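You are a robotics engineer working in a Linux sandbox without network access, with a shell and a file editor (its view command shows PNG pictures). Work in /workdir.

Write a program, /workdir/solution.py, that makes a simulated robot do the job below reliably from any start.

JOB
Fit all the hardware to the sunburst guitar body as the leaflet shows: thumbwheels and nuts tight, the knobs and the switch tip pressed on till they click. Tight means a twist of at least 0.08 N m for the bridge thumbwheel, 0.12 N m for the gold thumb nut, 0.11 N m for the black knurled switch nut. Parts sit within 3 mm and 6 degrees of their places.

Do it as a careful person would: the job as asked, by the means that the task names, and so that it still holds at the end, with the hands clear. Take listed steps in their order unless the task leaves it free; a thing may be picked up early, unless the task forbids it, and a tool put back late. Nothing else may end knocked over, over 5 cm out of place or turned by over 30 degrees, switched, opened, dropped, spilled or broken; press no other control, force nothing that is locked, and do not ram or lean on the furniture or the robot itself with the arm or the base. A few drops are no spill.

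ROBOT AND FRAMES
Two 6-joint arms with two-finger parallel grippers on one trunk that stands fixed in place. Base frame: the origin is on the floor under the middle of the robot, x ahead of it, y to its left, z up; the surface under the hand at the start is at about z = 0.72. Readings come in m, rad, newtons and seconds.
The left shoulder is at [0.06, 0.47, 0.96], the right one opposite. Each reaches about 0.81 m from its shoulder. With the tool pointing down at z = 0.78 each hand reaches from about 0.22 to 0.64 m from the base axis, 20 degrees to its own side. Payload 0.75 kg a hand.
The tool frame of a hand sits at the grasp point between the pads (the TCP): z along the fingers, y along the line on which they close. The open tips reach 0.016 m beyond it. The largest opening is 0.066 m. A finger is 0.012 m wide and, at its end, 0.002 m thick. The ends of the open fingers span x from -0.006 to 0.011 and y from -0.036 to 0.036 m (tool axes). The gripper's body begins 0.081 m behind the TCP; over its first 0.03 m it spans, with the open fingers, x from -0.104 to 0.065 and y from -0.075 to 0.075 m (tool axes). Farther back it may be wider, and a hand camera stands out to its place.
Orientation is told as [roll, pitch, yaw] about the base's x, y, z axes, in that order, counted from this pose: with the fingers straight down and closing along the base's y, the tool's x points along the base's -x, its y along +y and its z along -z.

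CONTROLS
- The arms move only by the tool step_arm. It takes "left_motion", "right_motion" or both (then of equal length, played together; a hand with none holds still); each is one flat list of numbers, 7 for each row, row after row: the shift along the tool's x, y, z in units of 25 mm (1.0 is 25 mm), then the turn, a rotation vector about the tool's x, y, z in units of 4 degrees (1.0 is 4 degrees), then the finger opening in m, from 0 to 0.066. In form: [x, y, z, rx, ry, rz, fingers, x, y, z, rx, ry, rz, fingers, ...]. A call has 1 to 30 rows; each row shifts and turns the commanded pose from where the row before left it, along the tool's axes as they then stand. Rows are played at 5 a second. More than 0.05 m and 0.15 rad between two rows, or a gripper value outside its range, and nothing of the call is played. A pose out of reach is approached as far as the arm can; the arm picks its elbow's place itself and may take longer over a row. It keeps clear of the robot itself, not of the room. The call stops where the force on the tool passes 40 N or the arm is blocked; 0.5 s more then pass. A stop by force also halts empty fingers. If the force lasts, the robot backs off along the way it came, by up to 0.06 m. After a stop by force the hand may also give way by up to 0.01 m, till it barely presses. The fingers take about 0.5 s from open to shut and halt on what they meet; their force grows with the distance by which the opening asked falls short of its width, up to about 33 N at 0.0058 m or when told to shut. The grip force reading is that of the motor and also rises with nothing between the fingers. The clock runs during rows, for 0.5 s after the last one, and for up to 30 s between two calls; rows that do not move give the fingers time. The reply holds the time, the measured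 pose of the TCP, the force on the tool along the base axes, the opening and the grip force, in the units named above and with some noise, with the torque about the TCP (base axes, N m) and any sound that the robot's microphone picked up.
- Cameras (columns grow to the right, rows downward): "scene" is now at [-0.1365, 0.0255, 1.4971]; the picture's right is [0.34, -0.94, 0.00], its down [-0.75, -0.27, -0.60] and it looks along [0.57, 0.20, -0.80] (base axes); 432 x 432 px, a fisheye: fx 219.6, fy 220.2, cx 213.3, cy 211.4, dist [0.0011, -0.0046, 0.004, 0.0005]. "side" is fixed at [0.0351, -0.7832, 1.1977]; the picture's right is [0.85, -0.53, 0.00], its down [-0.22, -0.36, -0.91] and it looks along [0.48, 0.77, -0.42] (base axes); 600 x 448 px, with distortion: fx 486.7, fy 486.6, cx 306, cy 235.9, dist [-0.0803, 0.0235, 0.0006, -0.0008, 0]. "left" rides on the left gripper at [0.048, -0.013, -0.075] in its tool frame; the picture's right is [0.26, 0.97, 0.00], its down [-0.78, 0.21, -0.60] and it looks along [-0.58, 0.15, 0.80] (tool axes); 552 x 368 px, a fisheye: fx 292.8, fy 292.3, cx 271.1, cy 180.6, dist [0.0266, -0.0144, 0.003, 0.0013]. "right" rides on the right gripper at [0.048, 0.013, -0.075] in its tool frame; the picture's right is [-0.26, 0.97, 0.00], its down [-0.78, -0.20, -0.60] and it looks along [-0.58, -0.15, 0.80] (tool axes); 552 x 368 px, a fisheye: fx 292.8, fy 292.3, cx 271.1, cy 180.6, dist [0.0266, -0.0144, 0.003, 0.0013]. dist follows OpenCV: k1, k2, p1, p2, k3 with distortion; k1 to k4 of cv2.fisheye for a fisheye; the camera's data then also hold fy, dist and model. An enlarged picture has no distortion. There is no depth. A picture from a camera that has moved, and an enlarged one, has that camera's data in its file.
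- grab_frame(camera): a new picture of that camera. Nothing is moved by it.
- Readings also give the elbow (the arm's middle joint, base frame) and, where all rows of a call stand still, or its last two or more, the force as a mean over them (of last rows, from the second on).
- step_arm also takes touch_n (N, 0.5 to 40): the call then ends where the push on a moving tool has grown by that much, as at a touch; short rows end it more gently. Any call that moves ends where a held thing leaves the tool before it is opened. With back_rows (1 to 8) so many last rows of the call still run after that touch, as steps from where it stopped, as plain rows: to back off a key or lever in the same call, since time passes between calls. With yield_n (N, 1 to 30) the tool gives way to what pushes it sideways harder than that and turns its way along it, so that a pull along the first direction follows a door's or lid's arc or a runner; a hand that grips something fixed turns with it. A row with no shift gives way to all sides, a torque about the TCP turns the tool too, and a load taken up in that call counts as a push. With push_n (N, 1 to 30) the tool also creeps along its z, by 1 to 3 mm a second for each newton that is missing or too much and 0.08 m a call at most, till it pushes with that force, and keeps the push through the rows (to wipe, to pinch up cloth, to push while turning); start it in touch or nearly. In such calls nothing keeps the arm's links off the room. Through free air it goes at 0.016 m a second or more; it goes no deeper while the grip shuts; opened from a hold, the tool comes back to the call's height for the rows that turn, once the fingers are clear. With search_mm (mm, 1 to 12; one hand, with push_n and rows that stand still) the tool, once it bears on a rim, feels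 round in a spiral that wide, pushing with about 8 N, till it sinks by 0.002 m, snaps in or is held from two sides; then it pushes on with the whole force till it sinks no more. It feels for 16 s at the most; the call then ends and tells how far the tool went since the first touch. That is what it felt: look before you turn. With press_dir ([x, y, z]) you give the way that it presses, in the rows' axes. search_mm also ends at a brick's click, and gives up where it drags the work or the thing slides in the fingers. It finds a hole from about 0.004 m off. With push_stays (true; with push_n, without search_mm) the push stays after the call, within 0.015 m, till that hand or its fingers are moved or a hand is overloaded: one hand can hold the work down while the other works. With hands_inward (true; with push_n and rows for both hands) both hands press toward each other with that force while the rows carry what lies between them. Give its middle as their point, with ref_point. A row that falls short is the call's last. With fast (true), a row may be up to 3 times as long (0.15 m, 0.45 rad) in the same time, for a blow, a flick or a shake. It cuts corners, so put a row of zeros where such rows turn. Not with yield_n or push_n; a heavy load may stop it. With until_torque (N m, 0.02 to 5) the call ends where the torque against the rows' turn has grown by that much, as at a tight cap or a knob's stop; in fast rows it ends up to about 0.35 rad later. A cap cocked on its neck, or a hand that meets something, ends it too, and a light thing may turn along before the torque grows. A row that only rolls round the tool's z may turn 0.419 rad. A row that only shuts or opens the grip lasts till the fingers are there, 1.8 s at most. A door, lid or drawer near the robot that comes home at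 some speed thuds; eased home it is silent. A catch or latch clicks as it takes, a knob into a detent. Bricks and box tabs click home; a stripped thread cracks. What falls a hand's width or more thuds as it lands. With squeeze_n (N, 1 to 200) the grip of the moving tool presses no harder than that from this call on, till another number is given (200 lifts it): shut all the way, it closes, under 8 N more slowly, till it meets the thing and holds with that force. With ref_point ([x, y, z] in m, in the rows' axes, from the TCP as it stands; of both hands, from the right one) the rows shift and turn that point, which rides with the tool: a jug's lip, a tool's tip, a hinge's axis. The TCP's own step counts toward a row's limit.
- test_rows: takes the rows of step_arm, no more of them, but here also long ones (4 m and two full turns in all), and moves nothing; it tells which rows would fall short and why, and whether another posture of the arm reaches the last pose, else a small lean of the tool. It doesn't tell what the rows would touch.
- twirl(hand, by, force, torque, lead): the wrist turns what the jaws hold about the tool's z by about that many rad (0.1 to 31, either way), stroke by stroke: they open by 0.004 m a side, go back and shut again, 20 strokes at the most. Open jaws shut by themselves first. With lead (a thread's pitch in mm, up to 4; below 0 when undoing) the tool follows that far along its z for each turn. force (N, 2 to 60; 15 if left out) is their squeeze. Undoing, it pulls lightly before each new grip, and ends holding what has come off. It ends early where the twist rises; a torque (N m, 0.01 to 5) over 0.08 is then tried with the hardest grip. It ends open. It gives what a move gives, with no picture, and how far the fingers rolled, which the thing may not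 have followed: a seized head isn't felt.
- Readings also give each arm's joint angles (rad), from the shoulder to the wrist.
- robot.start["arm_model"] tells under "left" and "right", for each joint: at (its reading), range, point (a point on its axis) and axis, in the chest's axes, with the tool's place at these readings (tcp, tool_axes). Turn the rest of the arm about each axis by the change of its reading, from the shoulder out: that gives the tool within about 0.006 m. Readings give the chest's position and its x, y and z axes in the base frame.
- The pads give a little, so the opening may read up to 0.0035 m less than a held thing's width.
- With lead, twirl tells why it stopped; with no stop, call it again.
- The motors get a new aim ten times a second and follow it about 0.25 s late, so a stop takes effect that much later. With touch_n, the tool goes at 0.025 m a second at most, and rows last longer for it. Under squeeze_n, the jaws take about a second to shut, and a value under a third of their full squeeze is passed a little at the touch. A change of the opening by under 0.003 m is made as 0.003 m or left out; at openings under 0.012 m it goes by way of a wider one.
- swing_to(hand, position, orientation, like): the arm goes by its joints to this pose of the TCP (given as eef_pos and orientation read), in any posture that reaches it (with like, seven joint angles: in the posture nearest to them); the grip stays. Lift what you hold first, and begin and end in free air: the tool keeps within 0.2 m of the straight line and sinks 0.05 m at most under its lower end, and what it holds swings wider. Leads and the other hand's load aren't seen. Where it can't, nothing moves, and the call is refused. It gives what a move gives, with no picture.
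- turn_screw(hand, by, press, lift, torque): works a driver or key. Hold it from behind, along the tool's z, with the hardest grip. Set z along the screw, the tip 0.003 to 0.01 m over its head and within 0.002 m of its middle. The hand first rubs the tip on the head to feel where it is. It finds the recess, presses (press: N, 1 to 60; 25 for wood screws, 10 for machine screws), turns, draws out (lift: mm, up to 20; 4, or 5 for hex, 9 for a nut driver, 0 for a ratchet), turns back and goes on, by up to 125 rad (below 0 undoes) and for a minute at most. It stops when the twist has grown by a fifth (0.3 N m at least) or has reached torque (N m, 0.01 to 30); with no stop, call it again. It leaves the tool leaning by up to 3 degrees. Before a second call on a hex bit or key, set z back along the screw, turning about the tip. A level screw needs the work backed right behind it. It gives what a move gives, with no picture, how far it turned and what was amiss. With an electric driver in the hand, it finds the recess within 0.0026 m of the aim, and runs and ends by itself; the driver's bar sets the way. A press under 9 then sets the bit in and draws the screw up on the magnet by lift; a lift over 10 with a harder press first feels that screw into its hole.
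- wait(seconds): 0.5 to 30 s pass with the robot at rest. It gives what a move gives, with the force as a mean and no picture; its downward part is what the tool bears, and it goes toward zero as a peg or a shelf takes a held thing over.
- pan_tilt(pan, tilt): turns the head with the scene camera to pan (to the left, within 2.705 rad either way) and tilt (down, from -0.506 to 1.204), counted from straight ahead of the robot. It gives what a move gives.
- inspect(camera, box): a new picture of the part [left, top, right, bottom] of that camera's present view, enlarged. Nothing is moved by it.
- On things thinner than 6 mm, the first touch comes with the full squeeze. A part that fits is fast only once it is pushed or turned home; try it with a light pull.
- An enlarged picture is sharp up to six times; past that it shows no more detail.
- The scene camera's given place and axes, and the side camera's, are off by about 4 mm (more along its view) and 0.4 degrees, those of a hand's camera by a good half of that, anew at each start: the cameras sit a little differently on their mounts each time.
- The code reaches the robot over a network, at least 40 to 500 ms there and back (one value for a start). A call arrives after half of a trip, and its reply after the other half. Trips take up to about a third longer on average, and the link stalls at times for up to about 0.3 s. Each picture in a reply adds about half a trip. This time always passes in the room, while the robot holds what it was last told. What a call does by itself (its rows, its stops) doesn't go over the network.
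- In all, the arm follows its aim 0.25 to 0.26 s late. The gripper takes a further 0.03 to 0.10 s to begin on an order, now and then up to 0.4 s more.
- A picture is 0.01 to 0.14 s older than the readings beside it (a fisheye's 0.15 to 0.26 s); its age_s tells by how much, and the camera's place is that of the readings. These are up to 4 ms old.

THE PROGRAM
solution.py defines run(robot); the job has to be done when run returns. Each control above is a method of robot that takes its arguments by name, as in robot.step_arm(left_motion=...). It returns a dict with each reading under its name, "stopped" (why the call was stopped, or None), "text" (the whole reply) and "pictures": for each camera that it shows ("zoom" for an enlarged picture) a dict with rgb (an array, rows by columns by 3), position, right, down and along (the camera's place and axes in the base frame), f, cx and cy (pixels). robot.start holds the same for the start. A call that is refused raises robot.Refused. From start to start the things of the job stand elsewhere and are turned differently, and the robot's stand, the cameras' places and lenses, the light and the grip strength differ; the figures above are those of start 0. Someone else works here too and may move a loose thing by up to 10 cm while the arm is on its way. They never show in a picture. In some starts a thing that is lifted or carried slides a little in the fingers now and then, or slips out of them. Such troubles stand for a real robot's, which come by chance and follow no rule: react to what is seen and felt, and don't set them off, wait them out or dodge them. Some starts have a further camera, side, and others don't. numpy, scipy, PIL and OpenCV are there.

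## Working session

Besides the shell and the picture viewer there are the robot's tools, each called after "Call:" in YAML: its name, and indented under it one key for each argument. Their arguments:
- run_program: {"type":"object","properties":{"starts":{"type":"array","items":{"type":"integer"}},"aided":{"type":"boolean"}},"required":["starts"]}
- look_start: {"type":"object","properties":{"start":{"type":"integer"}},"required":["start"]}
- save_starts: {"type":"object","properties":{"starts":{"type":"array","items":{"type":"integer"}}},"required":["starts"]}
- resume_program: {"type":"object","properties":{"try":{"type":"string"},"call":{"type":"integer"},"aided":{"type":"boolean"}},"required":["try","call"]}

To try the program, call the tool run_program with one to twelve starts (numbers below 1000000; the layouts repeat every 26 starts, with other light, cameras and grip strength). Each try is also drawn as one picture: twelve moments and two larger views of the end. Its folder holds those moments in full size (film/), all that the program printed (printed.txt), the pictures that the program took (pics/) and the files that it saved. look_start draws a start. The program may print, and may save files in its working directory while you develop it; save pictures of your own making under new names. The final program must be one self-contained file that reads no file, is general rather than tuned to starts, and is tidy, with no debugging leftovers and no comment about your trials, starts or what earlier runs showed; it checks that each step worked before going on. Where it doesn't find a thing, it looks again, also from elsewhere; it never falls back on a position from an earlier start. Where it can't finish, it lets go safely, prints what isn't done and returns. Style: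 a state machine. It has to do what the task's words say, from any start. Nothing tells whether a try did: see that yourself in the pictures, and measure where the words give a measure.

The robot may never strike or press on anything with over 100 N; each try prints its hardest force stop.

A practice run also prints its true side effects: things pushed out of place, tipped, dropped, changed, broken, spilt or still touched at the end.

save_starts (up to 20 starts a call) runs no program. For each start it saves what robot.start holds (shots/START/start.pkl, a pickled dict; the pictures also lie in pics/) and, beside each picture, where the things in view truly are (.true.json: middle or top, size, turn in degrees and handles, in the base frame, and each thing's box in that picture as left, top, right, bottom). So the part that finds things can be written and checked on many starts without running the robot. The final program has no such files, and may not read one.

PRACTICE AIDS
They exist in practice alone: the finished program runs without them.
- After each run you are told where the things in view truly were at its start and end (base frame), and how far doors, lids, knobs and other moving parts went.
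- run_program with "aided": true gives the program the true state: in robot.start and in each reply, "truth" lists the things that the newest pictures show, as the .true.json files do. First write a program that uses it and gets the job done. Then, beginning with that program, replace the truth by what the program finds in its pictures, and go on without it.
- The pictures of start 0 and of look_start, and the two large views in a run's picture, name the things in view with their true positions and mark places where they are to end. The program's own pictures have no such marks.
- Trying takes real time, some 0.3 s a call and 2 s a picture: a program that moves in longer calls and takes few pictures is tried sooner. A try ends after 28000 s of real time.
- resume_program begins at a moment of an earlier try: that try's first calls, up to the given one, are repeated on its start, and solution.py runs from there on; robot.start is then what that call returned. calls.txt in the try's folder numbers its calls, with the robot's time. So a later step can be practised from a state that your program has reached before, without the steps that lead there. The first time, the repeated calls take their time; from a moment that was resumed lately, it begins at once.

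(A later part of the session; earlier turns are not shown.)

```bash
cd /workdir; cat src/l_job.py
```

```text
# ---------------------------------------------------------------- the job

class Step:
    """One part to fit. Its underside meets the seat at entry, slides to release, and is home at final (mm)."""

    def __init__(self, name, at, entry, release, final=None, pitch=0.0, twist=0.0, aside=0.0):
        self.kind, self.at, self.aside = KINDS[name], np.array(at) * MM, aside * MM
        self.pitch, self.twist = pitch * MM, twist
        self.entry, self.release, self.final = entry * MM, release * MM, (release if final is None else final) * MM
        self.clicks, self.snug, self.shallow = name.endswith(("knob", "tip")), name.endswith("tip"), entry - release < 2
        self.turns = (self.release - self.final) / self.pitch if pitch else 0

    def place(self, z, turn=0.0):
        return pose(rot_z(turn), (*self.at, z))

    def offset(self, T):
        return np.linalg.norm(T[:2, 3] - self.at)

    def seat(self, world):
        return carry(world.body(), np.r_[self.at, max(self.final, 0)])

    def takes(self, z, offset, attempt):
        """Whether a tap that left the part at this height and offset has got it onto its seat."""
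        if self.shallow:
            return z < self.entry + MM and offset < 0.8 * MM + 0.05 * attempt * MM + np.clip(self.entry - z, 0, MM)
        return offset < 2 * MM and self.entry - z > 0.8 * MM + 1.2 * max(0, offset - 0.8 * MM)

    def seats(self, T):
        """Whether a part that was let go is on its seat: home or, if it has to be fastened, ready for that."""
        top = self.entry + (1.5 if self.shallow else -1.3) * MM if self.pitch or self.clicks else self.final + 2.5 * MM
        if self.kind.round:
            return T[2, 3] < top and self.offset(T) < 0.6 * self.kind.half[0] and lean(T) < 10 * DEG
        return T[2, 3] < top and self.offset(T) < 2.8 * MM and max(lean(T), abs(wrap(heading(T), math.pi))) < 5 * DEG


STEPS = (*(Step("thumbwheel", at, 21.1, 4.2, 1.8, pitch=0.75, twist=0.11) for at in POSTS),
         Step("tailpiece", (0, STUDS[0][1]), 22.1, 3.0, aside=28),
         Step("bridge", (0, POSTS[0][1]), 21.1, 8.0, aside=28),
         *(Step("thumb nut", at, 22.1, 21.3, 15.0, pitch=1.0, twist=0.13) for at in STUDS),
         *(Step(name, cavity[:2], 0, -CAVITY_DEPTH)
           for name, cavity in zip(("black pickup", "copper coil", "cream pickup"), CAVITIES)),
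         *(Step("pickup ring", cavity[:2], 12.7, 0) for cavity in (CAVITIES[0], CAVITIES[2])),
         Step("coil cover", (0, 0), 12.4, 0),
         *(Step(name, at, 13.2, 4.9, 2.4) for name, at in zip(("amber knob",) * 2 + ("black knob",) * 2, POTS)),
         Step("jack", JACK_HOLE, 0, -18),
         Step("washer", SWITCH, 9.1, 4.5, 0),
         Step("switch nut", SWITCH, 9.1, 7.4, 1.6, pitch=1.0, twist=0.12),
         Step("switch tip", SWITCH, 23.1, 20.5, 13.9))

State = enum.Enum("State", "SURVEY NEXT PLAN SEARCH PICK CARRY INSERT PRESS RELEASE CHECK REGRIP SCREW RECOVER GIVE_UP DONE")


class Job:
    """The state machine. Each state is the method of its name, which gives the state that follows."""

    TRIES = 20

    def __init__(self, robot):
        self.world = World(robot.start)
        self.arms = [Arm(robot, self.world, side) for side in SIDES]
        self.head, self.arm, self.steps = Head(robot, self.world), self.arms[0], list(STEPS)
        self.step = self.part = self.route = self.hold = self.thread = self.last_seen = None
        self.tries, self.doubts, self.felt = 0, 0, False
        self.steps = dev_steps(self.steps)  #D

    def run(self):
        state = State.SURVEY
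        while state is not State.DONE:
            self.tries += state in (State.PICK, State.SEARCH, State.REGRIP, State.RECOVER)
            if self.tries > self.TRIES + (3 * self.thread.turns if self.thread else 0):
                state = State.GIVE_UP
            note_state(self, state)  #D
            try:
                state = getattr(self, state.name.lower())()
            except (Mishap, ValueError, IndexError, cv2.error) as mishap:
                print("%s: %s" % (self.step.kind.name if self.step else "survey", mishap))
                note_mishap(self, state, mishap)  #D
                state = State.DONE if state is State.GIVE_UP else State.RECOVER

    def use(self, arm):
        """Makes an arm the working one, after parking the other."""
        if arm is not self.arm:
            travel(self.arm, park_pose(self.arm))
        self.arm = arm
        return arm

    def tiles(self, spots, distance):
        """Pictures round points, each taken by the nearer arm and turned by an angle from its bearing."""
        tiles = []
        for point, turn in spots:
            for arm in sorted(self.arms, key=lambda arm: np.linalg.norm(arm.chain.shoulder - point)):
                T = vantage(arm, point, distance, arm.bearing(point) + turn * DEG)
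                if T is not None:
                    tiles.append(take_tile(self.use(arm), T, point))
                    break
        return tiles

    def scan(self, spots, distance, kinds):
        tiles = self.tiles(spots, distance)
        if tiles:
            take_stock(self.world, tiles, kinds)
            take_stock(self.world, tiles, doubtful(self.world), thorough=True)
        note_stock(self.world)  #D

    def examine(self, kind):
        """Looks closely, from two sides, at each find of a kind that is unsure or does not stand upright."""
        world = self.world
        for _ in range(3):
            unsure = [part for part in world.loose(kind) if not part.find.examined
                      and (part.find.quality < SURE or lean(part.local) > 10 * DEG)]
            if unsure:
                point = carry(world.pose_of(unsure[0]), kind.middle)
                self.scan([(point, -70), (point, 70)], 0.22, [kind])
                for part in world.loose(kind):
                    part.find.examined |= np.linalg.norm(world.pose_of(part)[:3, 3] - point) < 0.04

    def survey(self):
        world = self.world
        for arm in self.arms:
            arm.play(arm.sweep(park_pose(arm)))
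        world.take_in(self.head.turn_to(world.body()[:3, 3]))
        world.take_in(self.head.picture(carry(world.board(), np.c_[box_core(200, 250), np.zeros(4)] * MM)))
        for arm in self.arms:
            if not calibrate(self.use(arm)):
                raise Mishap("the %s hand does not see the body" % arm.side)
        rows = ((0.12, 0.34), (0.03, 0.38), (-0.06, 0.34), (-0.15, 0.38))
        spots = [(carry(world.board(), np.array([x, side * y, 0])), 0) for side in (-1, 1) for x, y in rows]
        self.last_seen = spots[1][0]
        self.scan(spots, 0.33, list(KINDS.values()))
        return State.NEXT

    def next(self):
        if not self.steps:
            self.park()
            print("All the hardware is fitted.")
            return State.DONE
        self.step, self.part, self.thread, self.tries = self.steps.pop(0), None, None, 0
        for arm in self.arms:
            arm.heard = ""
        self.world.loosen("body", (0.7 * MM, 0.7 * MM, 0.25 * DEG))
        return State.PLAN

    def plan(self):
        if self.part not in self.world.parts:
            self.examine(self.step.kind)
        parts = [self.part] if self.part in self.world.parts else self.world.loose(self.step.kind)
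        for self.part in sorted(parts, key=lambda part: (part.parent != "body", lean(part.local) > 10 * DEG)):
            self.route = Route(self.world, self.arms, self.part, self.step)
            self.hold = self.route.first_hold()
            note_plan(self)  #D
            if self.hold:
                return State.PICK
        return State.SEARCH

    def search(self):
        """Looks for the part where it was last seen, then ever farther from there, then from other sides."""
        world, kind, part = self.world, self.step.kind, self.part
        if part in world.parts:
            self.last_seen = carry(world.pose_of(part), kind.middle)
            world.parts.remove(part)
        self.part = world.tracked = None
        near = np.r_[self.last_seen[:2], world.support(self.last_seen[None])]
        batches = [[(near + (0.03, 0, 0), -50), (near - (0.03, 0, 0), 50)]]
        for turn, xs, ys in ((0, (0.11, -0.02, -0.15), np.arange(-2, 3) * 0.18), (80, (0.16, 0.04, -0.08, -0.2), np.arange(-3, 4) * 0.17)):
            grid = carry(world.board(), np.array([(x, y, 0) for x in xs for y in ys]))
            grid[:, 2] = world.support(grid)
            grid = grid[np.argsort(np.linalg.norm(grid - near, axis=1))]
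            batches += [[(point, turn) for point in sorted(grid[i:i + 4], key=lambda p: p[1])] for i in range(0, len(grid), 4)]
        for batch in batches:
            self.scan(batch, 0.31, [kind])
            self.examine(kind)
            if sum(other.kind is kind for other in world.parts) == COUNTS[kind.name]:
                return State.PLAN
        if part and part.parent == "body" and self.thread and self.step.offset(part.local) < 6 * MM:
            world.parts.append(part)
            self.part, self.doubts = part, 2
            return State.REGRIP
        return State.PLAN if world.loose(kind) else State.GIVE_UP

    def pick(self):
        world, part, hold = self.world, self.part, self.hold
        arm, planned = self.use(hold.arm), lambda: world.frame(part.parent) @ hold.pose
        found = lambda: aligned(part.kind, world.pose_of(part), planned()) @ pose(rot_z(hold.skew))
        self.last_seen, self.thread, self.doubts, self.felt = found()[:3, 3], Thread(self.step), 0, False
        travel(arm, raised(planned() @ hold.grasp.tool, HOVER), hold.gap)
        look(arm)
        world.track(part, at_rest(world.pose_of(part), 2.5, 4))
        if not see_lying(arm, part, max(0.25, (0.46 if part.parent == "board" else 0.34) - 0.04 * self.tries)):
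            return State.SEARCH
        moved = apart(planned(), found())
        if np.linalg.norm(moved[:3]) > 5 * MM or np.linalg.norm(moved[3:]) > 10 * DEG:
            return State.PLAN
        close_in(arm, part, lambda: found() @ hold.grasp.tool)
        take_hold(arm, part, hold.grasp, hold.skew)
        rise(arm)
        return State.CARRY

    def carry(self):
        arm, part, planned = self.arm, self.part, self.hold.grasp
        see_held(arm, part)
        trace("HELD", arm.gap * 1e3, apart(inv(planned.tool), part.local) * 1e3, part.quality)  #D
        way = (self.route.next_stop(arm, Grasp(inv(part.local), planned.width, exact=planned.exact))
               or self.route.next_stop(arm, planned))
        if way is None:
            return State.GIVE_UP
        stop, self.hold = way
        trace("WAY", "goal" if stop.step else stop.parent, self.hold.cost, stop.to_go, self.hold.pose[:3, 3] * 1e3)  #D
        if stop is self.route.goal:
            return State.INSERT
        set_down(arm, part, stop.parent, self.hold)
        return State.PLAN

    def insert(self):
        arm, part, step = self.arm, self.part, self.step
        insert(arm, part, step, heading(self.hold.pose))
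        tool = inv(part.local)
        self.world.track(part, spread(np.array([0.4, 0.4, 1.5]), 1), "body")
        if step.pitch:
            stroke(arm, self.thread, tool, self.hold.bearings)
        return State.PRESS if step.clicks else State.RELEASE

    def press(self):
        press(self.arm, 12 if self.step.snug and self.arm.load else HARDEST_PUSH, self.step)
        return State.RELEASE

    def release(self):
        step, local = self.step, self.part.local
        self.arm.let_go(self.hold.gap)
        rise(self.arm)
        if self.fastened() or not (step.pitch or step.clicks) and local[2, 3] < step.release + 2 * MM:
            local[2, 3] = step.final
        return State.CHECK

    def fastened(self):
        return self.thread.tight() if self.step.pitch else self.step.clicks and self.arm.clicked()

    def check(self):
        """Looks at the part on its seat, and decides whether it is home, needs more work, or has to be taken again."""
        part, step, caught = self.part, self.step, self.thread.caught()
        if caught:
            part.local = step.place(self.thread.height(math.inf))
        seen = see_seated(self.arm, part, step, SEATED[:1] if caught else SEATED)
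        note_check(self, seen)  #D
        if seen and step.pitch and part.quality > 0.6 and step.offset(part.local) < MM:
            self.thread.spun_to(part.local[2, 3])
        if not self.fastened():
            if self.doubts >= (4 if seen else 2) and not caught:
                return State.SEARCH
            if seen and not caught and not step.seats(part.local):
                return State.PLAN
            if step.pitch or step.clicks or not (seen or self.felt):
                return State.REGRIP
        home = step.place(step.final, heading(part.local))
        if not part.kind.round:
            home[:2, 3] = part.local[:2, 3]
        self.world.count_as_fitted(part, home)
        print("Fitted: %s" % step.kind.name)
        return State.NEXT

    def regrip(self):
        """Goes back to the part on its seat: to press on its top, or to grip and turn it or feel that it is there."""
        world, part, step = self.world, self.part, self.step
        height = lambda: self.thread.height() if step.pitch else part.local[2, 3]
        stop = Stop(world, part, "body", step.place(height()), step)
        grasps = (pushers_of if step.clicks else grasps_of)(part.kind)
        holds = [hold for arm in self.arms for hold in stop.holds(arm, grasps)]
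        hold = min(holds, key=lambda hold: hold.cost + (hold.grasp.handicap + 0.5 * (hold.arm is not self.arm) if hold.arm else 0))
        if hold.arm is None:
            return State.SEARCH
        arm, self.hold = self.use(hold.arm), hold
        note_plan(self)  #D
        goal = lambda: world.body() @ step.place(height(), heading(hold.pose)) @ hold.grasp.tool
        travel(arm, raised(goal(), HOVER), hold.gap)
        see_seated(arm, part, step, SEATED[:1])
        close_in(arm, part, lambda: raised(goal(), 4 * MM * step.clicks))
        self.doubts += 1
        if step.clicks:
            arm.go(raised(goal(), -2.5 * MM), 0.002, rest=1, touching=True)
            note_picture(arm, part)  #D
            return State.PRESS
        arm.close_on(hold.grasp.width)
        self.doubts, self.felt = 0, True
        return State.SCREW if step.pitch else State.RELEASE

    def screw(self):
        screw_down(self.arm, self.part, self.thread, self.hold)
        rise(self.arm)
        return State.CHECK if self.fastened() else State.PLAN

    def recover(self):
        """Gets clear after a mishap, and finds out where the part is."""
        world, arm, part, step = self.world, self.arm, self.part, self.step
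        if step is None:
            return State.SURVEY
        held, self.felt = part in world.parts and part.parent == arm.side, False
        world.loosen("body", (2 * MM, 2 * MM, 0.7 * DEG))
        if held and arm.holds():
            rise(arm)
            look(arm)
            if look(arm, around(world, part), HELD):
                return State.CARRY
            self.put_aside()
            return State.SEARCH
        if held:
            world.track(part, spread(3, 8), "body")
        arm.let_go(max(arm.opening, arm.gap + 8 * MM, step.kind.grip_width + 6 * MM))
        rise(arm)
        if part not in world.parts or part.parent != "body" or step.offset(part.local) > (25 if held else 6) * MM:
            return State.SEARCH
        if held:
            part.local, self.doubts = step.place(step.release, math.pi * round(heading(part.local) / math.pi)), 1
            T = vantage(arm, step.seat(world), 0.18, heading(arm.tool() @ pose(DOWN)))
            if T is not None:
                travel(arm, T, OPEN)
        return State.CHECK

    def put_aside(self):
        way = self.route.next_stop(self.arm, self.hold.grasp, True)
        if way:
            set_down(self.arm, self.part, way[0].parent, way[1])

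    def park(self):
        for arm in self.arms:
            travel(arm, park_pose(arm))

    def give_up(self):
        print("Not done: " + ", ".join(step.kind.name for step in [self.step] + self.steps if step))
        if self.part and self.part.parent == self.arm.side:
            self.put_aside()
        self.arm.let_go(max(self.arm.opening, self.arm.gap + 6 * MM))
        rise(self.arm)
        if dev_go_on(self): return State.NEXT  #D
        self.park()
        return State.DONE


def run(robot):
    Job(robot).run()
```

```bash
cd /workdir; cat src/g_arm.py; cat src/j_plan.py
```

```text
# ---------------------------------------------------------------- arms

SIDES = ("left", "right")
DOWN = np.diag([-1.0, 1.0, -1.0])
OPEN = 0.066
JOINT_STIFFNESS = np.array([43, 265, 227, 10.4, 37, 10.4])


def tool_reading(reply, side):
    roll, pitch, yaw = reply[side + "_orientation"]
    return pose(rot_z(yaw) @ rot_y(pitch) @ rot((roll, 0, 0)) @ DOWN, reply[side + "_eef_pos"])


def hand_pose(point, bearing, tilt=0.0):
    """The tool at a point, its camera looking along a bearing, its fingers leaning that way by tilt."""
    return pose(rot_z(bearing) @ rot_y(-tilt) @ DOWN, point)


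class Arm:
    """One arm. Each joint trails its command by a bias, which is learnt, and by up to its friction band."""

    def __init__(self, robot, world, side):
        self.robot, self.world, self.side, self.chain = robot, world, side, world.chain[side]
        self.joints = self.command = self.chain.inverse(tool_reading(robot.start, side))
        self.bias, self.bias_doubt = np.zeros(6), 9.0
        self.opening, self.load, self.heard = OPEN, None, ""
        self.note(robot.start)

    def note(self, reply):
        joints = self.chain.inverse(tool_reading(reply, self.side))
        self.world.moved(self.side, joints - self.joints)
        self.bias_doubt += 6 * min(0.5, abs(joints - self.joints).max())
        self.joints = self.world.joints[self.side] = joints
        self.gap = reply[self.side + "_finger_gap"]
        self.listen(reply)
        self.force = np.array(reply[self.side + "_contact_force"])  #D
        self.moment = np.array(reply[self.side + "_moment"])  #D

    def listen(self, reply):
        self.heard += "".join(line for line in reply["text"].splitlines() if line.startswith("heard"))

    def tool(self):
        return self.world.tool(self.side, self.joints)

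    def joints_for(self, T):
        return self.chain.inverse(T) - self.world.offsets(self.side)

    def bearing(self, point):
        return math.atan2(point[1] - self.chain.shoulder[1], point[0] - self.chain.shoulder[0])

    def pushing(self, force):
        """The joint angles to aim at so that fingertips that are held fast push straight down with a force."""
        height = lambda q: carry(self.chain.forward(q), np.array([3, 0, 14]) * MM)[2]
        levers = np.array([height(self.joints + step) - height(self.joints) for step in np.eye(6) * 1e-4]) / 1e-4
        return self.joints - force * levers / JOINT_STIFFNESS

    def row(self, a, b):
        """The shift and the turn, in the units of a row, from one command to the next."""
        step = inv(self.chain.forward(a)) @ self.chain.forward(b)
        return np.r_[step[:3, 3] / 0.025, rotvec(step) / (4 * DEG)]

    def commands(self, path, longest):
        """Commands that lead the joints through a path, each joint pressed to the edge of its friction band."""
        commands, joints = [self.command], self.joints
        lag = self.command - self.bias - joints
        for goal in path:
            reach, change = math.hypot(*self.chain.wrist(self.chain.forward(goal))[:2]), goal - joints
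            band = np.array([2.2, 30 * reach, 6.4, 2.8, 3.7, 2.6]) * 1e-3
            lag, joints = np.clip(lag + band * change * abs(change) / 0.6e-3 ** 2, -band, band), goal
            ahead = goal + self.bias + lag
            length = np.linalg.norm(self.row(commands[-1], ahead).reshape(2, 3), axis=1).max()
            commands += list(np.linspace(commands[-1], ahead, 2 + int(length / longest))[1:])
        return commands[1:]

    def play(self, path, opening=None, rest=0, touching=False, **options):
        """Runs a path of joint angles; tells whether it was ended by the torque that the options name.

        Unless the hand ends touching something, what it missed the path's end by goes into the bias.
        """
        self.opening = self.opening if opening is None else min(opening, OPEN)
        commands = self.commands(path, 5.7 if options.get("fast") else 1.95)
        commands += [commands[-1] if commands else self.command] * rest
        for first in range(0, len(commands), 30):
            batch = [self.command] + commands[first:first + 30]
            rows = [round(float(value), 5) for a, b in zip(batch, batch[1:]) for value in (*self.row(a, b), self.opening)]
            try:
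                reply = self.robot.step_arm(**{self.side + "_motion": rows}, **options)
            except self.robot.Refused as refusal:
                raise Mishap(str(refusal)) from refusal
            self.note(reply)
            note_play(self, reply, path, touching, options)  #D
            self.command = self.joints if reply["stopped"] else batch[-1]
            if reply["stopped"]:
                self.bias_doubt += 2
                if "until_torque" in options and "torque" in reply["stopped"]:
                    return True
                raise Mishap(reply["stopped"])
        if not touching:
            gain = (self.bias_doubt + 0.1) / (self.bias_doubt + 1.1)
            self.bias, self.bias_doubt = self.bias + gain * (path[-1] - self.joints), gain
        if self.load and not self.holds():
            raise Mishap("the part has left the fingers")
        return False

    def holds(self):
        return self.load and self.gap > self.load - 4.5 * MM

    def clicked(self):
        return "snap" in self.heard or "click" in self.heard

    def close_on(self, width, least=None):
        """Shuts the fingers, and checks that they hold something of about that width."""
        self.play([], 0.0, rest=2, touching=True)
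        if not (least or width) - 4.5 * MM < self.gap < width + 2.5 * MM:
            raise Mishap("the fingers closed on %.0f mm, not on %.0f mm" % (self.gap / MM, width / MM))
        self.load, self.bias_doubt = least or width, self.bias_doubt + 0.5

    def let_go(self, opening):
        self.load = None
        self.play([], opening, rest=1, touching=True)

    @staticmethod
    def shares(a, b, pace):
        """How far along a move each row gets; the last rows are shorter."""
        d = apart(a, b)
        count = max(np.linalg.norm(d[:3]) / pace, np.linalg.norm(d[3:]) / min(0.11, 4 * pace), 1)
        steps = np.ones(math.ceil(count))
        if count > 1.5:
            steps = np.r_[0.5, steps[1:], 0.5, 0.2]
        return np.cumsum(steps) / steps.sum()

    def line(self, goal, pace=0.03, start=None):
        """Joint angles along a straight move of the true tool."""
        start = self.tool() if start is None else start
        return [self.joints_for(between(start, goal, share)) for share in self.shares(start, goal, pace)]

    def sweep(self, goal, start=None):
        """Joint angles along a move by the joints that neither sinks nor swings out far ahead."""
        start = self.tool() if start is None else start
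        a, b = self.chain.inverse(start), self.chain.inverse(goal)
        fine = [self.chain.forward(a + (b - a) * share) for share in np.linspace(0, 1, 9)]
        steps = np.array([apart(p, q) for p, q in zip(fine, fine[1:])])
        count = 8 * max(np.linalg.norm(steps[:, :3], axis=1).max() / 0.034, np.linalg.norm(steps[:, 3:], axis=1).max() / 0.115)
        path = []
        for share in self.shares(shift(), shift(count * 0.03), 0.03):
            T = self.chain.forward(a + (b - a) * share)
            T[2, 3] = max(T[2, 3], start[2, 3] + share * (goal[2, 3] - start[2, 3]))
            T[0, 3] = np.clip(T[0, 3], min(start[0, 3], goal[0, 3]), max(start[0, 3], goal[0, 3], 0.5))
            path.append(self.joints_for(T))
        return path

    def go(self, goal, pace=0.03, **options):
        return self.play(self.line(goal, pace), **options)

    def settle(self, goal, slack, pace=0.008):
        """Goes to a pose until the readings lie within a slack of it, which is narrower for the height."""
        for attempt in range(10):
            before = self.tool()
            if self.misses(goal) < slack * (1 + 0.15 * attempt):
                break
            self.go(goal, pace, rest=1)
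            if attempt and self.misses(goal) > 5 * MM and np.linalg.norm(apart(before, self.tool())[:3]) < 1.2 * MM:
                raise Mishap("the hand is held up")

    def misses(self, goal):
        return np.linalg.norm(apart(goal, self.tool())[:5] * (1, 1, 1.4, 0.03, 0.03))

    def picture(self, box=None):
        reply = self.robot.grab_frame(camera=self.side) if box is None else self.robot.inspect(camera=self.side, box=box)
        self.listen(reply)
        view = self.world.view(next(iter(reply["pictures"].values())), self.side, self.gap)
        keep_picture(view, self.world)  #D
        return view


# ---------------------------------------------------------------- planning grasps

REACH, HOVER, STOP_COST, BLOCKED = 0.598, 0.03, 3.0, 20.0
JOINT_MARGINS = np.array([0.1, 0.025, 0.05, 0.1, 0.1, 0.1])
TILTS = np.array([0, 8, 15, 22, 28, 34, 40, 46, 52, -10, -20, -28, -35]) * DEG
SIDE_TILTS = np.r_[48, 55, 61, 75:150:7.5, -45:-150:-7.5] * DEG
SKEWS = (0, -16, 16, -30, 30)
HAND_BODY = Shape()
HAND_BODY.solid(box_core(86, 75, (-18, 0)), 0, -125, -76)
HAND_CORNERS = np.array([(x, y, z) for x in np.linspace(-104, 68, 5) for y in (-75, 0, 75) for z in (-76, -125)]) * MM
HAND_OUTLINE = np.array([(x, side * y, z) for side in (-1, 1) for x, y, z in (
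    (-60, 76, -76), (66, 76, -76), (-114, 72, -115), (40, 72, -115), (-55, 0, -190), (55, 0, -190),
    (-39, 39, -190), (39, 39, -190), (0, 55, -190), (3, 36, 16))]) * MM


@functools.lru_cache(maxsize=80)
def finger_points(gap):
    """Points on the fingers, their tips a gap (mm) apart."""
    sections, points = np.array(FINGER)[::-1], []
    for z in (16, 13, 10, 6, 1, -5, -13, -24, -33, -42, -60):
        low, high, inner, outer = (np.interp(z, sections[:, 0], column) for column in sections[:, 1:].T)
        for y in (inner, outer) if z < 16 else (outer,):
            points += [(x, side * (y + gap / 2), z) for side in (-1, 1)
                       for x in np.linspace(low, high, 4 if z > 0 else 6)]
    return np.array(points) * MM


class Grasp:
    """A way to hold a part: the tool's pose in the part's frame, the width between the fingers, a handicap.

    Only an exact grasp serves to fit the part. One that squares may be made askew: the fingers turn the part.
    """

    def __init__(self, tool, width, handicap=0.0, exact=True, squares=False):
        self.tool, self.width, self.handicap, self.exact, self.squares = tool, width, handicap, exact, squares


def skewed_width(kind, skew):
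    return kind.grip_width / np.cos(skew) + 12 * MM * abs(np.tan(skew))


@functools.lru_cache(maxsize=None)
def grasps_of(kind):
    """Grasps from above; for a long part also off its middle, for one that can lie also by its side or its ends."""
    grasps, width = [], kind.grip_width
    for tilt in TILTS:
        x, beyond = 3.2 + 5 * np.clip(tilt / (38 * DEG), -1, 1), max(0, tilt / DEG - 38) / 10
        corner = max((8.2 - x) * math.sin(tilt), (x + 1.8) * math.sin(-tilt))
        tool = hand_pose((beyond * MM, 0, kind.grip_low + corner * MM), 0, tilt) @ shift(-x * MM, 0, -16 * MM)
        grasps.append(Grasp(tool, width, exact=tilt > -15 * DEG or not kind.slender, squares=not kind.round))
        for along in () if kind.round else (-12, 12, -23):
            grasps.append(Grasp(shift(along * MM) @ tool, width, abs(along) / 12, abs(along) < 15))
        for side in (-1, 1) if kind.name == "pickup ring" and tilt > 10 * DEG else ():
            grasps.append(Grasp(pose(rot_z(side * math.pi / 2), (40.1 * MM, 0, 0)) @ tool, 8.4 * MM, 2, False))
    for tilt in SIDE_TILTS if len(kind.leans) > 1 else ():
        depth = min(kind.half[0] - 1.5 * MM, 5.5 * MM) - 5 * MM * abs(math.cos(tilt))
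        exact = abs(tilt) < 70 * DEG and not kind.slender
        height = kind.grip_low + 5 * MM * abs(math.sin(tilt)) if abs(tilt) < 70 * DEG else min(kind.height / 2, 8.5 * MM)
        tool = hand_pose((depth * np.sign(tilt), 0, height), 0, tilt) @ shift(-3.2 * MM, 0, -16 * MM)
        grasps.append(Grasp(tool, width, 0.3, exact))
    for side in (-1, 1) if len(kind.leans) > 1 else ():
        tool = hand_pose((min(kind.half[0] - 1.5 * MM, 5.5 * MM), 0, kind.height / 2), 0, math.pi / 2)
        grasps.append(Grasp(tool @ pose(rot_z(side * math.pi / 2)) @ shift(-3.2 * MM, 0, -16 * MM), kind.height, 2, False))
    return grasps


def pushers_of(kind):
    """Ways of resting the fingertips, a little apart and leaning sideways, astride the top of a part."""
    return [Grasp(hand_pose((-2.4 * MM * math.sin(tilt), 0, kind.height - (5 - 3.9 * math.cos(tilt)) * MM), 0, tilt)
                  @ pose(rot_z(side * math.pi / 2)) @ shift(-3.2 * MM, 0, -16 * MM), 0.0)
            for tilt in TILTS[:8] for side in (-1, 1)]


def spins(kind, T, picking):
    """The poses of a part that look alike or, if picking, lie askew to those; their slopes and their skews."""
    if not kind.round:
        turns, skews = np.array([(turn, skew * DEG) for turn in (0, math.pi) for skew in SKEWS if picking or not skew]).T
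        return np.array([T @ pose(rot_z(turn)) for turn in turns + skews]), 0 * skews, skews
    level = math.atan2(T[2, 1], T[2, 0])
    poses = np.array([T @ pose(rot_z(level + turn * DEG)) for turn in range(0, 360, 15)])
    poses = poses[abs(poses[:, 2, 1]) < 0.28]
    return poses, abs(poses[:, 2, 1]), np.zeros(len(poses))


def posture_costs(arm, T):
    """How awkward poses of the tool are for an arm; infinite where they are out of its reach."""
    chain, joints = arm.chain, arm.joints_for(T)
    stretch = np.maximum(chain.stretch(T), chain.stretch(raised(T, HOVER)))
    spare = (np.minimum(joints - chain.range[:, 0], chain.range[:, 1] - joints) / JOINT_MARGINS).min(-1)
    tilt = np.arccos(np.clip(-T[..., 2, 2], -1, 1)) / DEG
    unsteady = 0.25 / (1 - (np.minimum(stretch, REACH) / (chain.upper + chain.fore)) ** 2)
    cost = (tilt / 25) ** 2 + 0.1 * joints[..., 5] ** 2 + np.maximum(0, unsteady - 1.25) + np.maximum(0, 3 - spare)
    return np.where((0.2 < stretch) & (stretch < REACH) & (spare > 1) & (joints[..., 4] > 0.3) & (tilt < 64), cost, np.inf)


def meets_robot(arm, T):
    """Whether the robot would refuse a pose of the tool as too near its own body."""
    read = arm.chain.forward(arm.joints_for(T))
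    points = carry(read, HAND_OUTLINE)
    return read[0, 3] - arm.chain.hand * read[0, 2] < 0.205 or ((points[:, 0] < 0.18) & (points[:, 2] < 0.88)).any()


class Room:
    """What a hand has to keep clear of near a point."""

    def __init__(self, world, point, but=None):
        self.world, self.things, rim = world, Solids(), np.pad(BODY_OUTLINE * MM, ((0, 0), (0, 1)))
        points = [carry(world.body(), np.vstack([world.fittings.edges[::12, :3], rim]))]
        if np.linalg.norm(point - world.body()[:3, 3]) < 0.3:
            self.things.add(world.fittings.solids, world.body())
        for part in world.parts:
            T = world.pose_of(part)
            if part is not but:
                points.append(carry(T, part.kind.skin[::12]))
                if np.linalg.norm(T[:3, 3] - point) < 0.07 + part.kind.radius:
                    self.things.add([part.kind.hull], T)
        self.points = np.vstack(points)
        self.bulk = Solids().add(HAND_BODY.solids, np.eye(4))

    def cost(self, arm, T, gap):
        """Nothing where the hand has plenty of room, much where it touches a thing, infinite where it cannot be."""
        fingers, corners = carry(T, finger_points(round(gap / MM))), carry(T, HAND_CORNERS)
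        points = np.vstack([fingers, corners])
        heights = points[:, 2] - self.world.support(points, 1)
        brushes = heights.min() < 0.2 * MM
        x, _, z = carry(inv(self.world.board()), points).T
        if (brushes and (points[:, 2] - self.world.support(points, -2)).min() < -1.5 * MM
                or (x - 0.4 * z).max() > LEAFLET_FOOT or T[0, 3] < 0.42 and meets_robot(arm, T)):
            return math.inf
        bulk = min(heights[len(fingers):].min(), self.bulk.distance(carry(inv(T), self.points)).min()) / MM
        room = self.things.distance(fingers).min() / MM
        return (max(0, 5 - room) ** 2 + max(0, 12 - bulk)) / 8 + BLOCKED * ((room < 0.3) + 0.5 * brushes + 2 * (bulk < 0))


class Hold:
    """An arm's grasp on a part in one pose: its cost, the fingers' opening, their skew, and the ends of a stroke."""

    def __init__(self, cost=math.inf, arm=None, grasp=None, pose=None, gap=None, skew=0.0, bearings=None):
        self.cost, self.arm, self.grasp, self.pose = cost, arm, grasp, pose
        self.gap, self.skew, self.bearings = gap, skew, bearings


class Stop:
    """A pose in which a part lies or is to lie, in the frame of the board or the body."""

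    def __init__(self, world, part, parent, local, step=None):
        self.world, self.kind, self.parent, self.local, self.step = world, part.kind, parent, local, step
        self.room, self.to_go = Room(world, self.pose()[:3, 3], part), 0.0 if step else math.inf

    def pose(self):
        return self.world.frame(self.parent) @ self.local

    def holds(self, arm, grasps, picking=False):
        """The best hold on the part here for each grasp, with its pose in the same frame as this stop's."""
        poses, slopes, skews = spins(self.kind, self.pose(), picking)
        costs = posture_costs(arm, poses @ np.array([grasp.tool for grasp in grasps])[:, None])
        holds = []
        for grasp, row in zip(grasps, (2 if self.step else 1) * costs + 8 * slopes + 6 * abs(skews)):
            row[(skews != 0) & (not grasp.squares)] = math.inf
            if self.step and not grasp.exact or row.min() == math.inf:
                holds.append(Hold())
            elif self.step and self.step.pitch:
                holds.append(self.stroke(arm, grasp))
            else:
                holds.append(self.hold(arm, grasp, poses, skews, row))
        return holds

    def hold(self, arm, grasp, poses, skews, costs):
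        best = Hold()
        for i in np.argsort(costs):
            width = skewed_width(self.kind, skews[i]) if skews[i] else grasp.width
            for rank, spare in enumerate((6,) if self.step else (12, 7)):
                gap = min(width + spare * MM, OPEN)
                if costs[i] + 0.8 * rank < best.cost - 0.05 and gap > width + 5 * MM:
                    cost = costs[i] + 0.8 * rank + self.room.cost(arm, poses[i] @ grasp.tool, gap)
                    if cost < best.cost:
                        best = Hold(cost, arm, grasp, inv(self.world.frame(self.parent)) @ poses[i], gap, skews[i])
        return best

    def stroke(self, arm, grasp):
        """The hold at the start of the best stroke by which a grasp can tighten the part: long, but not awkward."""
        bearings, gap = np.arange(360, -360, -6) * DEG, grasp.width + 8 * MM
        tools = self.world.body() @ np.array([pose(rot_z(bearing), self.local[:3, 3]) for bearing in bearings[:60]]) @ grasp.tool
        costs = np.tile([cost + (self.room.cost(arm, T, gap) if cost < math.inf else 0)
                         for T, cost in zip(tools, posture_costs(arm, tools))], 2)
        best, run = [], []
        for i, cost in enumerate(costs):
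            run = run + [i] if cost < BLOCKED else []
            best = max(best, run, key=len)
        if len(best) < 5:
            return Hold()
        price = lambda run: 0.9 * costs[run].mean() + 0.6 * costs[run].max() + 0.3 * self.step.turns * 60 / (len(run) - 1)
        best = min((best[trim:len(best) - trim] for trim in range(max(0, len(best) - 48) // 2, (len(best) - 3) // 2)), key=price)
        first, last = bearings[best[0]], bearings[best[-1]]
        return Hold(price(best), arm, grasp, pose(rot_z(first), self.local[:3, 3]), gap, 0.0, (first, last))


def free_places(world, part, parent, points, poses, count):
    """Stops for a part at the first few points, well apart, where one of its poses finds level and empty ground."""
    kind, frame, stops, used = part.kind, world.frame(parent), [], []
    taken = Solids().add(world.fittings.solids, world.body())
    for other in world.parts:
        if other is not part:
            taken.add([other.kind.hull], world.pose_of(other))
    hole = carry(world.body(), np.r_[JACK_HOLE, 0] * MM)
    footprint = outline(box_core(*(kind.half - kind.half[1]) / MM), kind.radius / MM if kind.round else kind.half[1] / MM, 6)
    footprint = np.c_[np.vstack([footprint[:, :2], (0, 0)]), np.ones(len(footprint) + 1)] * MM
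    for point in points:
        if len(used) < count and all(np.linalg.norm(point - other) > 0.03 for other in used):
            before = len(stops)
            for turn, leaning in poses:
                spots = carry(frame @ pose(rot_z(turn), point), footprint)
                middle = spots[-1] + (spots - spots[-1]) * (1.0 if kind.round else 0.7)
                level = min(world.support(middle + step).min() for step in ball(np.zeros(3), 8 * MM)) > frame[2, 3] - MM
                if level and taken.distance(spots).min() > 13 * MM and np.linalg.norm(spots - hole, axis=1).min() > 15 * MM:
                    stops.append(Stop(world, part, parent, resting(kind, point, turn, leaning)))
            used += [point] * (len(stops) > before)
    return stops


class Route:
    """The ways of bringing a part to its place: straight, or by setting it down for another hand or grasp."""

    def __init__(self, world, arms, part, step):
        self.world, self.arms, self.part, self.grasps = world, arms, part, grasps_of(part.kind)
        self.goal = Stop(world, part, "body", step.place(step.release), step)
        self.stops, self.table = [self.goal], {}

    def costs(self, arm, stop, picking=False):
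        """For each grasp, the cost of setting the part down at a stop, or of picking it up there."""
        key = arm, stop, picking and not self.part.kind.round
        if key not in self.table:
            self.table[key] = np.array([hold.cost for hold in stop.holds(arm, self.grasps, picking)])
        return self.table[key]

    def onward(self, arm, but=None):
        """For each grasp, the cost from holding the part in it to having it fitted."""
        costs = [self.costs(arm, stop) + stop.to_go for stop in self.stops if stop is not but]
        return np.min(costs, 0) + [grasp.handicap for grasp in self.grasps]

    def add_stops(self):
        """Adds places on the body that both arms reach, and places on the board in front of the nearer arm."""
        world, kind, T = self.world, self.part.kind, self.world.pose_of(self.part)
        away = lambda parent, grid, arm: np.linalg.norm((carry(world.frame(parent), grid) - arm.chain.shoulder)[:, :2], axis=1)
        upright = [(turn * DEG, 0.0) for turn in ((0,) if kind.round else (0, 20, -20, 40, -40, 65, -65, 90))]
        grid = np.mgrid[-150:151:10, -200:201:10, 0:1].reshape(3, -1).T * MM
        grid = grid[depth_in_body(grid[:, :2] / MM) > 22]
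        grid = grid[np.argsort(np.max([away("body", grid, arm) for arm in self.arms], 0))]
        self.stops += free_places(world, self.part, "body", grid, upright, 4)
        arm = min(self.arms, key=lambda arm: abs(arm.chain.shoulder[1] - T[1, 3]))
        grid = np.mgrid[-150:151:12, 270:431:12, 0:1].reshape(3, -1).T * (MM, math.copysign(MM, arm.chain.shoulder[1]), 0)
        grid = grid[np.argsort(abs(away("board", grid, arm) - 0.4) + 0.5 * abs(abs(grid[:, 1]) - 0.35))]
        lying = [(turn * DEG, kind.leans[1]) for turn in range(0, 360, 60) if lean(T) > 0.8 and len(kind.leans) > 1]
        self.stops += free_places(world, self.part, "board", grid, upright + lying, 2)
        for stop in self.stops[1:] * 3:
            stop.to_go = STOP_COST + min((self.onward(arm, stop) + self.costs(arm, stop, True)).min() for arm in self.arms)

    def first_hold(self):
        """The hold by which to pick the part up, or None."""
        start = Stop(self.world, self.part, self.part.parent, self.part.local)
        holds = [hold for arm in self.arms for hold in start.holds(arm, self.grasps, True)]
        total = lambda: np.concatenate([self.onward(arm) for arm in self.arms]) + [hold.cost for hold in holds]
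        if total().min() > STOP_COST + 2 and len(self.stops) == 1:
            self.add_stops()
        self.cost = total().min()  #D
        return holds[total().argmin()] if total().min() < math.inf else None

    def next_stop(self, arm, grasp, set_down=False):
        """Where an arm that has the part in a grasp should take it, and the hold there; None if there is nowhere."""
        if len(self.stops) == 1 and (set_down or self.goal.holds(arm, [grasp])[0].cost > BLOCKED):
            self.add_stops()
        ways = [(stop, stop.holds(arm, [grasp])[0]) for stop in self.stops[set_down:]]
        ways = [(stop, hold) for stop, hold in ways if hold.cost < math.inf]
        return min(ways, key=lambda way: way[1].cost + min(way[0].to_go, 1e3), default=None)
```

```bash
cd /workdir; cat dev/exp4.py; cat dev/x4.py; cat src/y_debug.py; cat dev/hooks.py; cat dev/go.sh dev/build.py dev/lg.sh
```

```text
CAP=2000; SOFT=1250
def shove(arm, T, force, side=0.0):
    q = arm.joints_for(T)
    height = lambda q: carry(arm.chain.forward(q), np.array([3, 0, 14]) * MM)[2]
    return q - force * np.array([height(q + s) - height(q) for s in np.eye(6) * 1e-4]) / 1e-4 / JOINT_STIFFNESS
_n = [0]
def builtin(arm, rows, **options):
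    reply = arm.robot.step_arm(**{arm.side + "_motion": [0, 0, 0, 0, 0, 0, arm.opening] * rows}, **options)
    arm.note(reply); note_play(arm, reply, [], True, {}); arm.command = arm.joints; arm.bias_doubt += 1
    if reply["stopped"] and not arm.clicked(): raise Mishap(reply["stopped"])
def x_insert(self):
    world, arm, part, step = self.world, self.arm, self.part, self.step
    turn, axis = heading(self.hold.pose), part.local[:3, 2].copy()
    goal = lambda z: world.body() @ step.place(z, turn) @ inv(part.local)
    out = rot_z(arm.bearing(step.seat(world)))[:, 0]
    def see():
        look(arm); see_held(arm, part, step.seat(world))
        T = inv(world.body()) @ world.pose_of(part)
        return T[2, 3], step.offset(T), (T[:2, 3] - step.at) @ out[:2] / MM, T[:2, 2] @ out[:2] / DEG, math.acos(min(1, axis @ part.local[:3, 2])) / DEG
    arm.heard = ""
    travel(arm, goal(step.entry + 15 * MM)); see()
    arm.go(goal(step.entry + 5 * MM), 0.008, rest=1); see()
    tilt = math.acos(-arm.tool()[2, 2]) / DEG
    for attempt in range(7):
        arm.go(goal(step.entry + 2.5 * MM), 0.003, rest=1)
        arm.play(arm.line(goal(step.entry), 0.0015) + [shove(arm, goal(z * MM), f) for z, f in ((22.7, 1.5), (22.2, 3), (21.7, 4.5))], rest=2, touching=True)
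        z, off, ahead, leaning, pivot = see()
        trace("XTAP tilt", tilt, "z", z / MM, "off", off / MM, "ahead", ahead, "lean", leaning, "pivot", pivot)
        if pivot > 9 and z > 21.3 * MM: raise Mishap("pivoted")
        if z < 21.3 * MM and off < 2.2 * MM: break
    else: raise Mishap("no seat")
    method = (_n[0] + experiment()) % 4; _n[0] += 1
    for again in range(3):
        before = arm.tool()
        if arm.clicked(): break
        try:
            if method < 2:
                path = [shove(arm, shift(*out * MM * method * (0, .8, 0, -.8)[i % 4]) @ goal(np.interp(i, (0, 6), (20.3, 18)) * MM), np.interp(i, (0, 6), (4, 12 + 2 * again))) for i in range(9 + 4 * method)]
                arm.play(path, rest=2, touching=True)
                loaded = arm.tool(); T = inv(world.body()) @ world.pose_of(part)
                arm.play([arm.joints], rest=1, touching=True)
            else:
                q = arm.joints; d = apart(arm.chain.forward(q), arm.chain.forward(arm.pushing(3)))[:3] if method == 3 else np.array([0, 0, -1.0])
                d = [float(v) for v in arm.chain.forward(q)[:3, :3].T @ unit(d)]
                builtin(arm, 25, push_n=9 + 2 * again, press_dir=d, **({"yield_n": 1} if method == 2 else {}))
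                loaded = arm.tool()
        except Mishap as m:
            trace("XPRESS tilt", tilt, "method", method, "again", again, "click", arm.clicked(), "MISHAP", str(m)[30:70]); raise
        z, off, ahead, leaning, pivot = see(); d = apart(before, loaded)[:3] / MM
        trace("XPRESS tilt", tilt, "method", method, "again", again, "click", arm.clicked(), "moved", d @ out, d[2], "z", z / MM, "ahead", ahead, "lean", leaning, "pivot", pivot)
        if pivot > 12: break
    if arm.clicked():
        if time.time() - _t0 > SOFT:
            world.track(part, spread(np.array([0.4, 0.4, 1.5]), 3), "body"); arm.let_go(self.hold.gap); rise(arm)
            for b in (-70, 20):
                for tl in (35, 25, 12):
                    T = hand_pose(step.seat(world) + (0, 0, .03), arm.bearing(step.seat(world)) + b * DEG, tl * DEG); T = T @ shift(0, 0, -.03)
                    if posture_costs(arm, T[None])[0] < 30: break
                else: continue
                travel(arm, T, OPEN); look(arm); world.track(part, spread(1, 6)); look(arm, around(world, part, step.seat(world)), SEATED[:1]); note_check(self, True)
            raise TimeUp()
        for top in (14, 20, 26):
            if "pop" not in arm.heard:
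                arm.play([shove(arm, goal(16.5 * MM), -f) for f in np.linspace(0, top, 7)], rest=1, touching=True)
                if "pop" not in arm.heard: arm.play([arm.joints], rest=1, touching=True)
        trace("XPOP", top, arm.heard[-20:])
    arm.heard = ""
    rise(arm); self.tries = 0; look(arm)
    see_held(arm, part)
    if math.acos(min(1, inv(self.hold.grasp.tool)[:3, 2] @ part.local[:3, 2])) > 5 * DEG:
        self.put_aside(); return State.PLAN
    return State.CARRY
Job.insert = x_insert
_recover = Job.recover
def x_recover(self):
    if self.arm.clicked() and "pop" not in self.arm.heard: raise TimeUp()
    self.tries = 0
    return _recover(self)
Job.recover = x_recover
def x_search(self): raise TimeUp()
Job.search = x_search
_tiles = Job.tiles
Job.tiles = lambda self, spots, distance: _tiles(self, spots[:4], distance)
import sys,glob,re
for f in sorted(glob.glob('/workdir/runs/%s_start*/log.txt'%sys.argv[1])):
    print('==',f.split('/')[-2]); taps=[]
    for l in open(f,errors='replace'):
        a=l.split()
        if l.startswith('XTAP'): taps.append('%.1f/%+.1f/%.1f/p%.0f'%(float(a[4]),float(a[8]),float(a[6]),float(a[12]))); tilt=a[2]
        elif l.startswith(('XPRESS','XPOP','MISHAP','CHECK','PLAN none')):
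            if taps: print('  taps t%s'%tilt,' '.join(taps)); taps=[]
            print('   ',re.sub(r'(\.\d)\d+',r'\1',re.sub(' +',' ',l.strip()))[:125].replace('XPRESS tilt','P').replace('method','m').replace('again','a'))
import pickle, time, os
np.set_printoptions(precision=1, suppress=True, linewidth=220)
_log = [None]
def _fmt(v):
    if isinstance(v, (float, np.floating)): return "%.3g" % v if abs(v) < 100 else "%.0f" % v
    if isinstance(v, (list, tuple)): return "(" + " ".join(_fmt(u) for u in v) + ")"
    return str(v)
def trace(*a):
    if _log[0] is None: _log[0] = open("log.txt", "a", buffering=1)
    print(*[_fmt(v) for v in a], file=_log[0])
_KNOWN = ("clock", "left_", "right_", "chest", "head pan")
def extra(reply):
    return " | ".join(l for l in reply["text"].split("\n") if l.strip() and not l.startswith(_KNOWN) and "joints allow" not in l and not l.startswith(("stops so far", "stopped")))
_count = [0]
def keep_picture(view, world, tag=""):
    _count[0] += 1; view.number = _count[0]
    trace("picture", view.number, view.camera, float(view.focus[0]), tag)
    os.makedirs("v", exist_ok=True)
    d = {k: v for k, v in view.__dict__.items() if k not in ("smooth", "maps", "rgb")}
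    d["png"] = cv2.imencode(".png", view.rgb, [cv2.IMWRITE_PNG_COMPRESSION, 1])[1]
    d["all_joints"] = dict(world.joints); d["tracked"] = world.parts.index(world.tracked) if world.tracked in world.parts else None
    parts = [{k: (v.name if k == "kind" else v) for k, v in p.__dict__.items() if k != "find"} for p in world.parts]
    pickle.dump((d, world.x, world.cov, world.mount, None, parts, tag), open("v/%04d.pkl" % view.number, "wb"))
def overlay(sights, x, scale=1):
    im = np.ascontiguousarray(sights[0].view.rgb.copy())
    im = (255 * (im / 255.) ** .75).astype(np.uint8)
    if scale != 1: im = cv2.resize(im, None, fx=scale, fy=scale, interpolation=cv2.INTER_CUBIC)
    for s in sights:
        uv = s.edges(s.place(x))[1]
        for u in (uv + .5) * scale - .5: cv2.circle(im, tuple(int(round(c * 8)) for c in u), 6, (0, 255, 0), -1, cv2.LINE_AA, 3)
    return im
def show(sights, x, tag=""):
    if not sights: return
    im = overlay(sights, x); n = getattr(sights[0].view, "number", 0)
    cv2.putText(im, "%d %s %s" % (n, tag, " ".join("%.2f" % s.match for s in sights)), (3, 14), 0, .5, (0, 255, 255), 1)
    os.makedirs("o", exist_ok=True); cv2.imwrite("o/%04d_%s.jpg" % (n, tag.replace(" ", "_")), im[..., ::-1], [cv2.IMWRITE_JPEG_QUALITY, 88])
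def note_update(world, sights, doubt, x):
    s = sights[0]; a, b = s.place(world.x), s.place(x); c = inv(a)[:3, :3]
    p = getattr(s, "pivot", a[:3, 3]); moved = carry(b @ inv(a), p) - p
    names = {id(world.body_shape): "body", id(world.board_shape): "board", id(world.fittings): "fit", id(world.hardware): "hw"}
    trace("  update", getattr(s.view, "number", 0), "doubt", doubt, " ".join("%s %.2f/%d" % (names.get(id(t.shape), "part"), t.match, t.length) for t in sights), "by", c @ moved * 1e3, rotvec(inv(a) @ b) / DEG)
def experiment():
    return int(os.getcwd().rsplit("start", 1)[1])
def note_play(arm, reply, path, touching, options):
    n = len(path)
    if time.time() - _t0 > CAP: raise TimeUp()
    trace(arm.side[0].upper(), "t", reply["clock"], "rows", n, "touch" if touching else "miss", apart(arm.world.tool(arm.side, path[-1]), arm.tool()) * 1e3 if n else "", "F", arm.force, "Mz %.2f" % arm.moment[2], "gap", arm.gap * 1e3, "grip", reply[arm.side + "_grip_force"], (reply["stopped"] or "")[:150], options or "", extra(reply))
import traceback
GROUPS = {"A": ("thumbwheel", "bridge"), "B": ("tailpiece", "thumb nut"), "C": ("black pickup", "copper coil", "cream pickup", "pickup ring", "coil cover"),
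          "D": ("amber knob", "black knob", "jack"), "E": ("washer", "switch nut", "switch tip")}
def dev_steps(steps):
    want = DEV.get(experiment())
    if want is None: return steps
    if isinstance(want, str): return [s for s in steps if any(s.kind.name in GROUPS[g] for g in want)]
    return [steps[i] for i in want]
def dev_go_on(job):
    job.tries = 0
    if job.part and job.part.parent in SIDES: job.world.parts.remove(job.part)
    return job.step is not None
_t0 = time.time()
def note_state(job, state):
    trace("STATE", state.name, job.step.kind.name if job.step else "", "tries", job.tries, "real", time.time() - _t0, "cpu", time.process_time(), "pic", _count[0])
def note_mishap(job, state, mishap):
    trace("MISHAP", state.name, mishap)
    if not isinstance(mishap, Mishap): traceback.print_exc(); trace(traceback.format_exc())
def note_status(world, part):
    T = inv(world.body()) @ world.pose_of(part); at = min((s.at for s in STEPS if s.kind is part.kind), key=lambda a: np.linalg.norm(a - T[:2, 3]))
    trace("STATUS xyz", (T[:3, 3] - (*at, 0)) * 1e3, "axis", T[:2, 2] / DEG, "yaw", wrap(heading(T), math.pi) / DEG, "q", part.quality)
def note_stock(world):
    trace("STOCK", len(world.parts), "; ".join("%s %s %s %d q%.2f" % (p.kind.name, p.parent[:3], np.round(p.local[:3, 3] * 1e3).astype(int), lean(p.local) / DEG, p.find.quality) for p in world.loose() if p.find.quality < 0.62 or lean(p.local) > 0.1 or p.parent == "body"))
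def note_plan(job):
    h = job.hold
    if not h: return trace("PLAN none", job.part.local[:3, 3] * 1e3)
    trace("PLAN", job.part.kind.name, h.arm.side, "from", job.part.parent, job.part.local[:3, 3] * 1e3, "lean", lean(job.part.local) / DEG, "cost", h.cost, getattr(job.route, "cost", 0), "tilt", math.acos(-h.grasp.tool[2, 2]) / DEG, "exact", h.grasp.exact, "skew", h.skew / DEG, "gap", h.gap * 1e3, "arc", 0 if h.bearings is None else (h.bearings[0] - h.bearings[1]) / DEG)
def note_check(job, seen):
    T = job.part.local
    trace("CHECK", job.step.kind.name, "seen", seen, "q", job.part.quality, "xyz", (T[:3, 3] - (*job.step.at, 0)) * 1e3, "axis", T[:2, 2] / DEG, "yaw", wrap(heading(T), math.pi) / DEG, "fastened", job.fastened())
DEV = {}
CAP = 1e9
class TimeUp(BaseException): pass
def run(robot):
    try: Job(robot).run()
    except TimeUp: print("time up")
def note_picture(arm, part):
    if SHOTS: arm.picture(zoom_box(arm.world, arm.side, arm.tool() @ arm.world.lens(arm.side), around(arm.world, part), 110, 1.25))
SHOTS = False
_carry = Job.carry
def _dev_carry(self):
    arm, name, n = self.arm, self.part.kind.name, experiment()
    if name in FLAT.get(n, []):
        FLAT[n].remove(name); see_held(arm, self.part); trace("DEV put aside"); self.put_aside(); return State.PLAN
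    todo = DROP.get(n, {})
    if name in todo:
        share = todo.pop(name); world = self.world; here = arm.tool()
        goal = here.copy(); goal[:2, 3] += share * (world.body()[:2, 3] - (0.06, 0) - here[:2, 3]); goal[2, 3] = world.body()[2, 3] + 0.06
        up = here.copy(); up[2, 3] = goal[2, 3]
        arm.play(arm.line(up) + arm.line(goal, start=up)); load = arm.load
        arm.let_go(arm.gap + 6 * MM); arm.play([], 0.0, rest=2, touching=True); arm.load = load
        trace("DEV dropped at", (inv(world.board()) @ world.pose_of(self.part))[:3, 3] * 1e3); raise Mishap("dev drop")
    return _carry(self)
Job.carry = _dev_carry
#!/bin/bash
# go.sh 'DEV dict' [extra code file]
cd /workdir; echo "DEV = $1" > /tmp/devx.py; [ -n "$2" ] && cat $2 >> /tmp/devx.py; python3 dev/build.py /tmp/devx.py; python3 -m pyflakes solution.py 2>/dev/null | head
"""build.py [extra.py] | --final"""
import sys,glob,re
def source(final=False,extra=None):
    files=sorted(glob.glob('/workdir/src/*.py'))
    if final: files=[f for f in files if 'y_debug' not in f]
    s=''.join(open(f).read() for f in files)
    if final: s=''.join(l for l in s.splitlines(True) if not l.rstrip().endswith('#D'))
    if extra: s+='\n\n'+open(extra).read()
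    return s
if __name__=='__main__':
    a=sys.argv[1:]; s=source('--final' in a,next((x for x in a if x.endswith('.py')),None))
    compile(s,'solution.py','exec'); open('/workdir/solution.py','w').write(s); print(len(s.splitlines()),'lines')
#!/bin/bash
# lg.sh run [pattern]
grep -a "${2:-^STATE\|^STATUS\|^PLAN\|^WAY\|^STROKE\|^CHECK\|^MISHAP\|^HELD\|^LYING\|^STOCK\|^BODY\|heard}" /workdir/runs/$1/log.txt | sed 's/  */ /g' | cut -c1-${W:-170}
```

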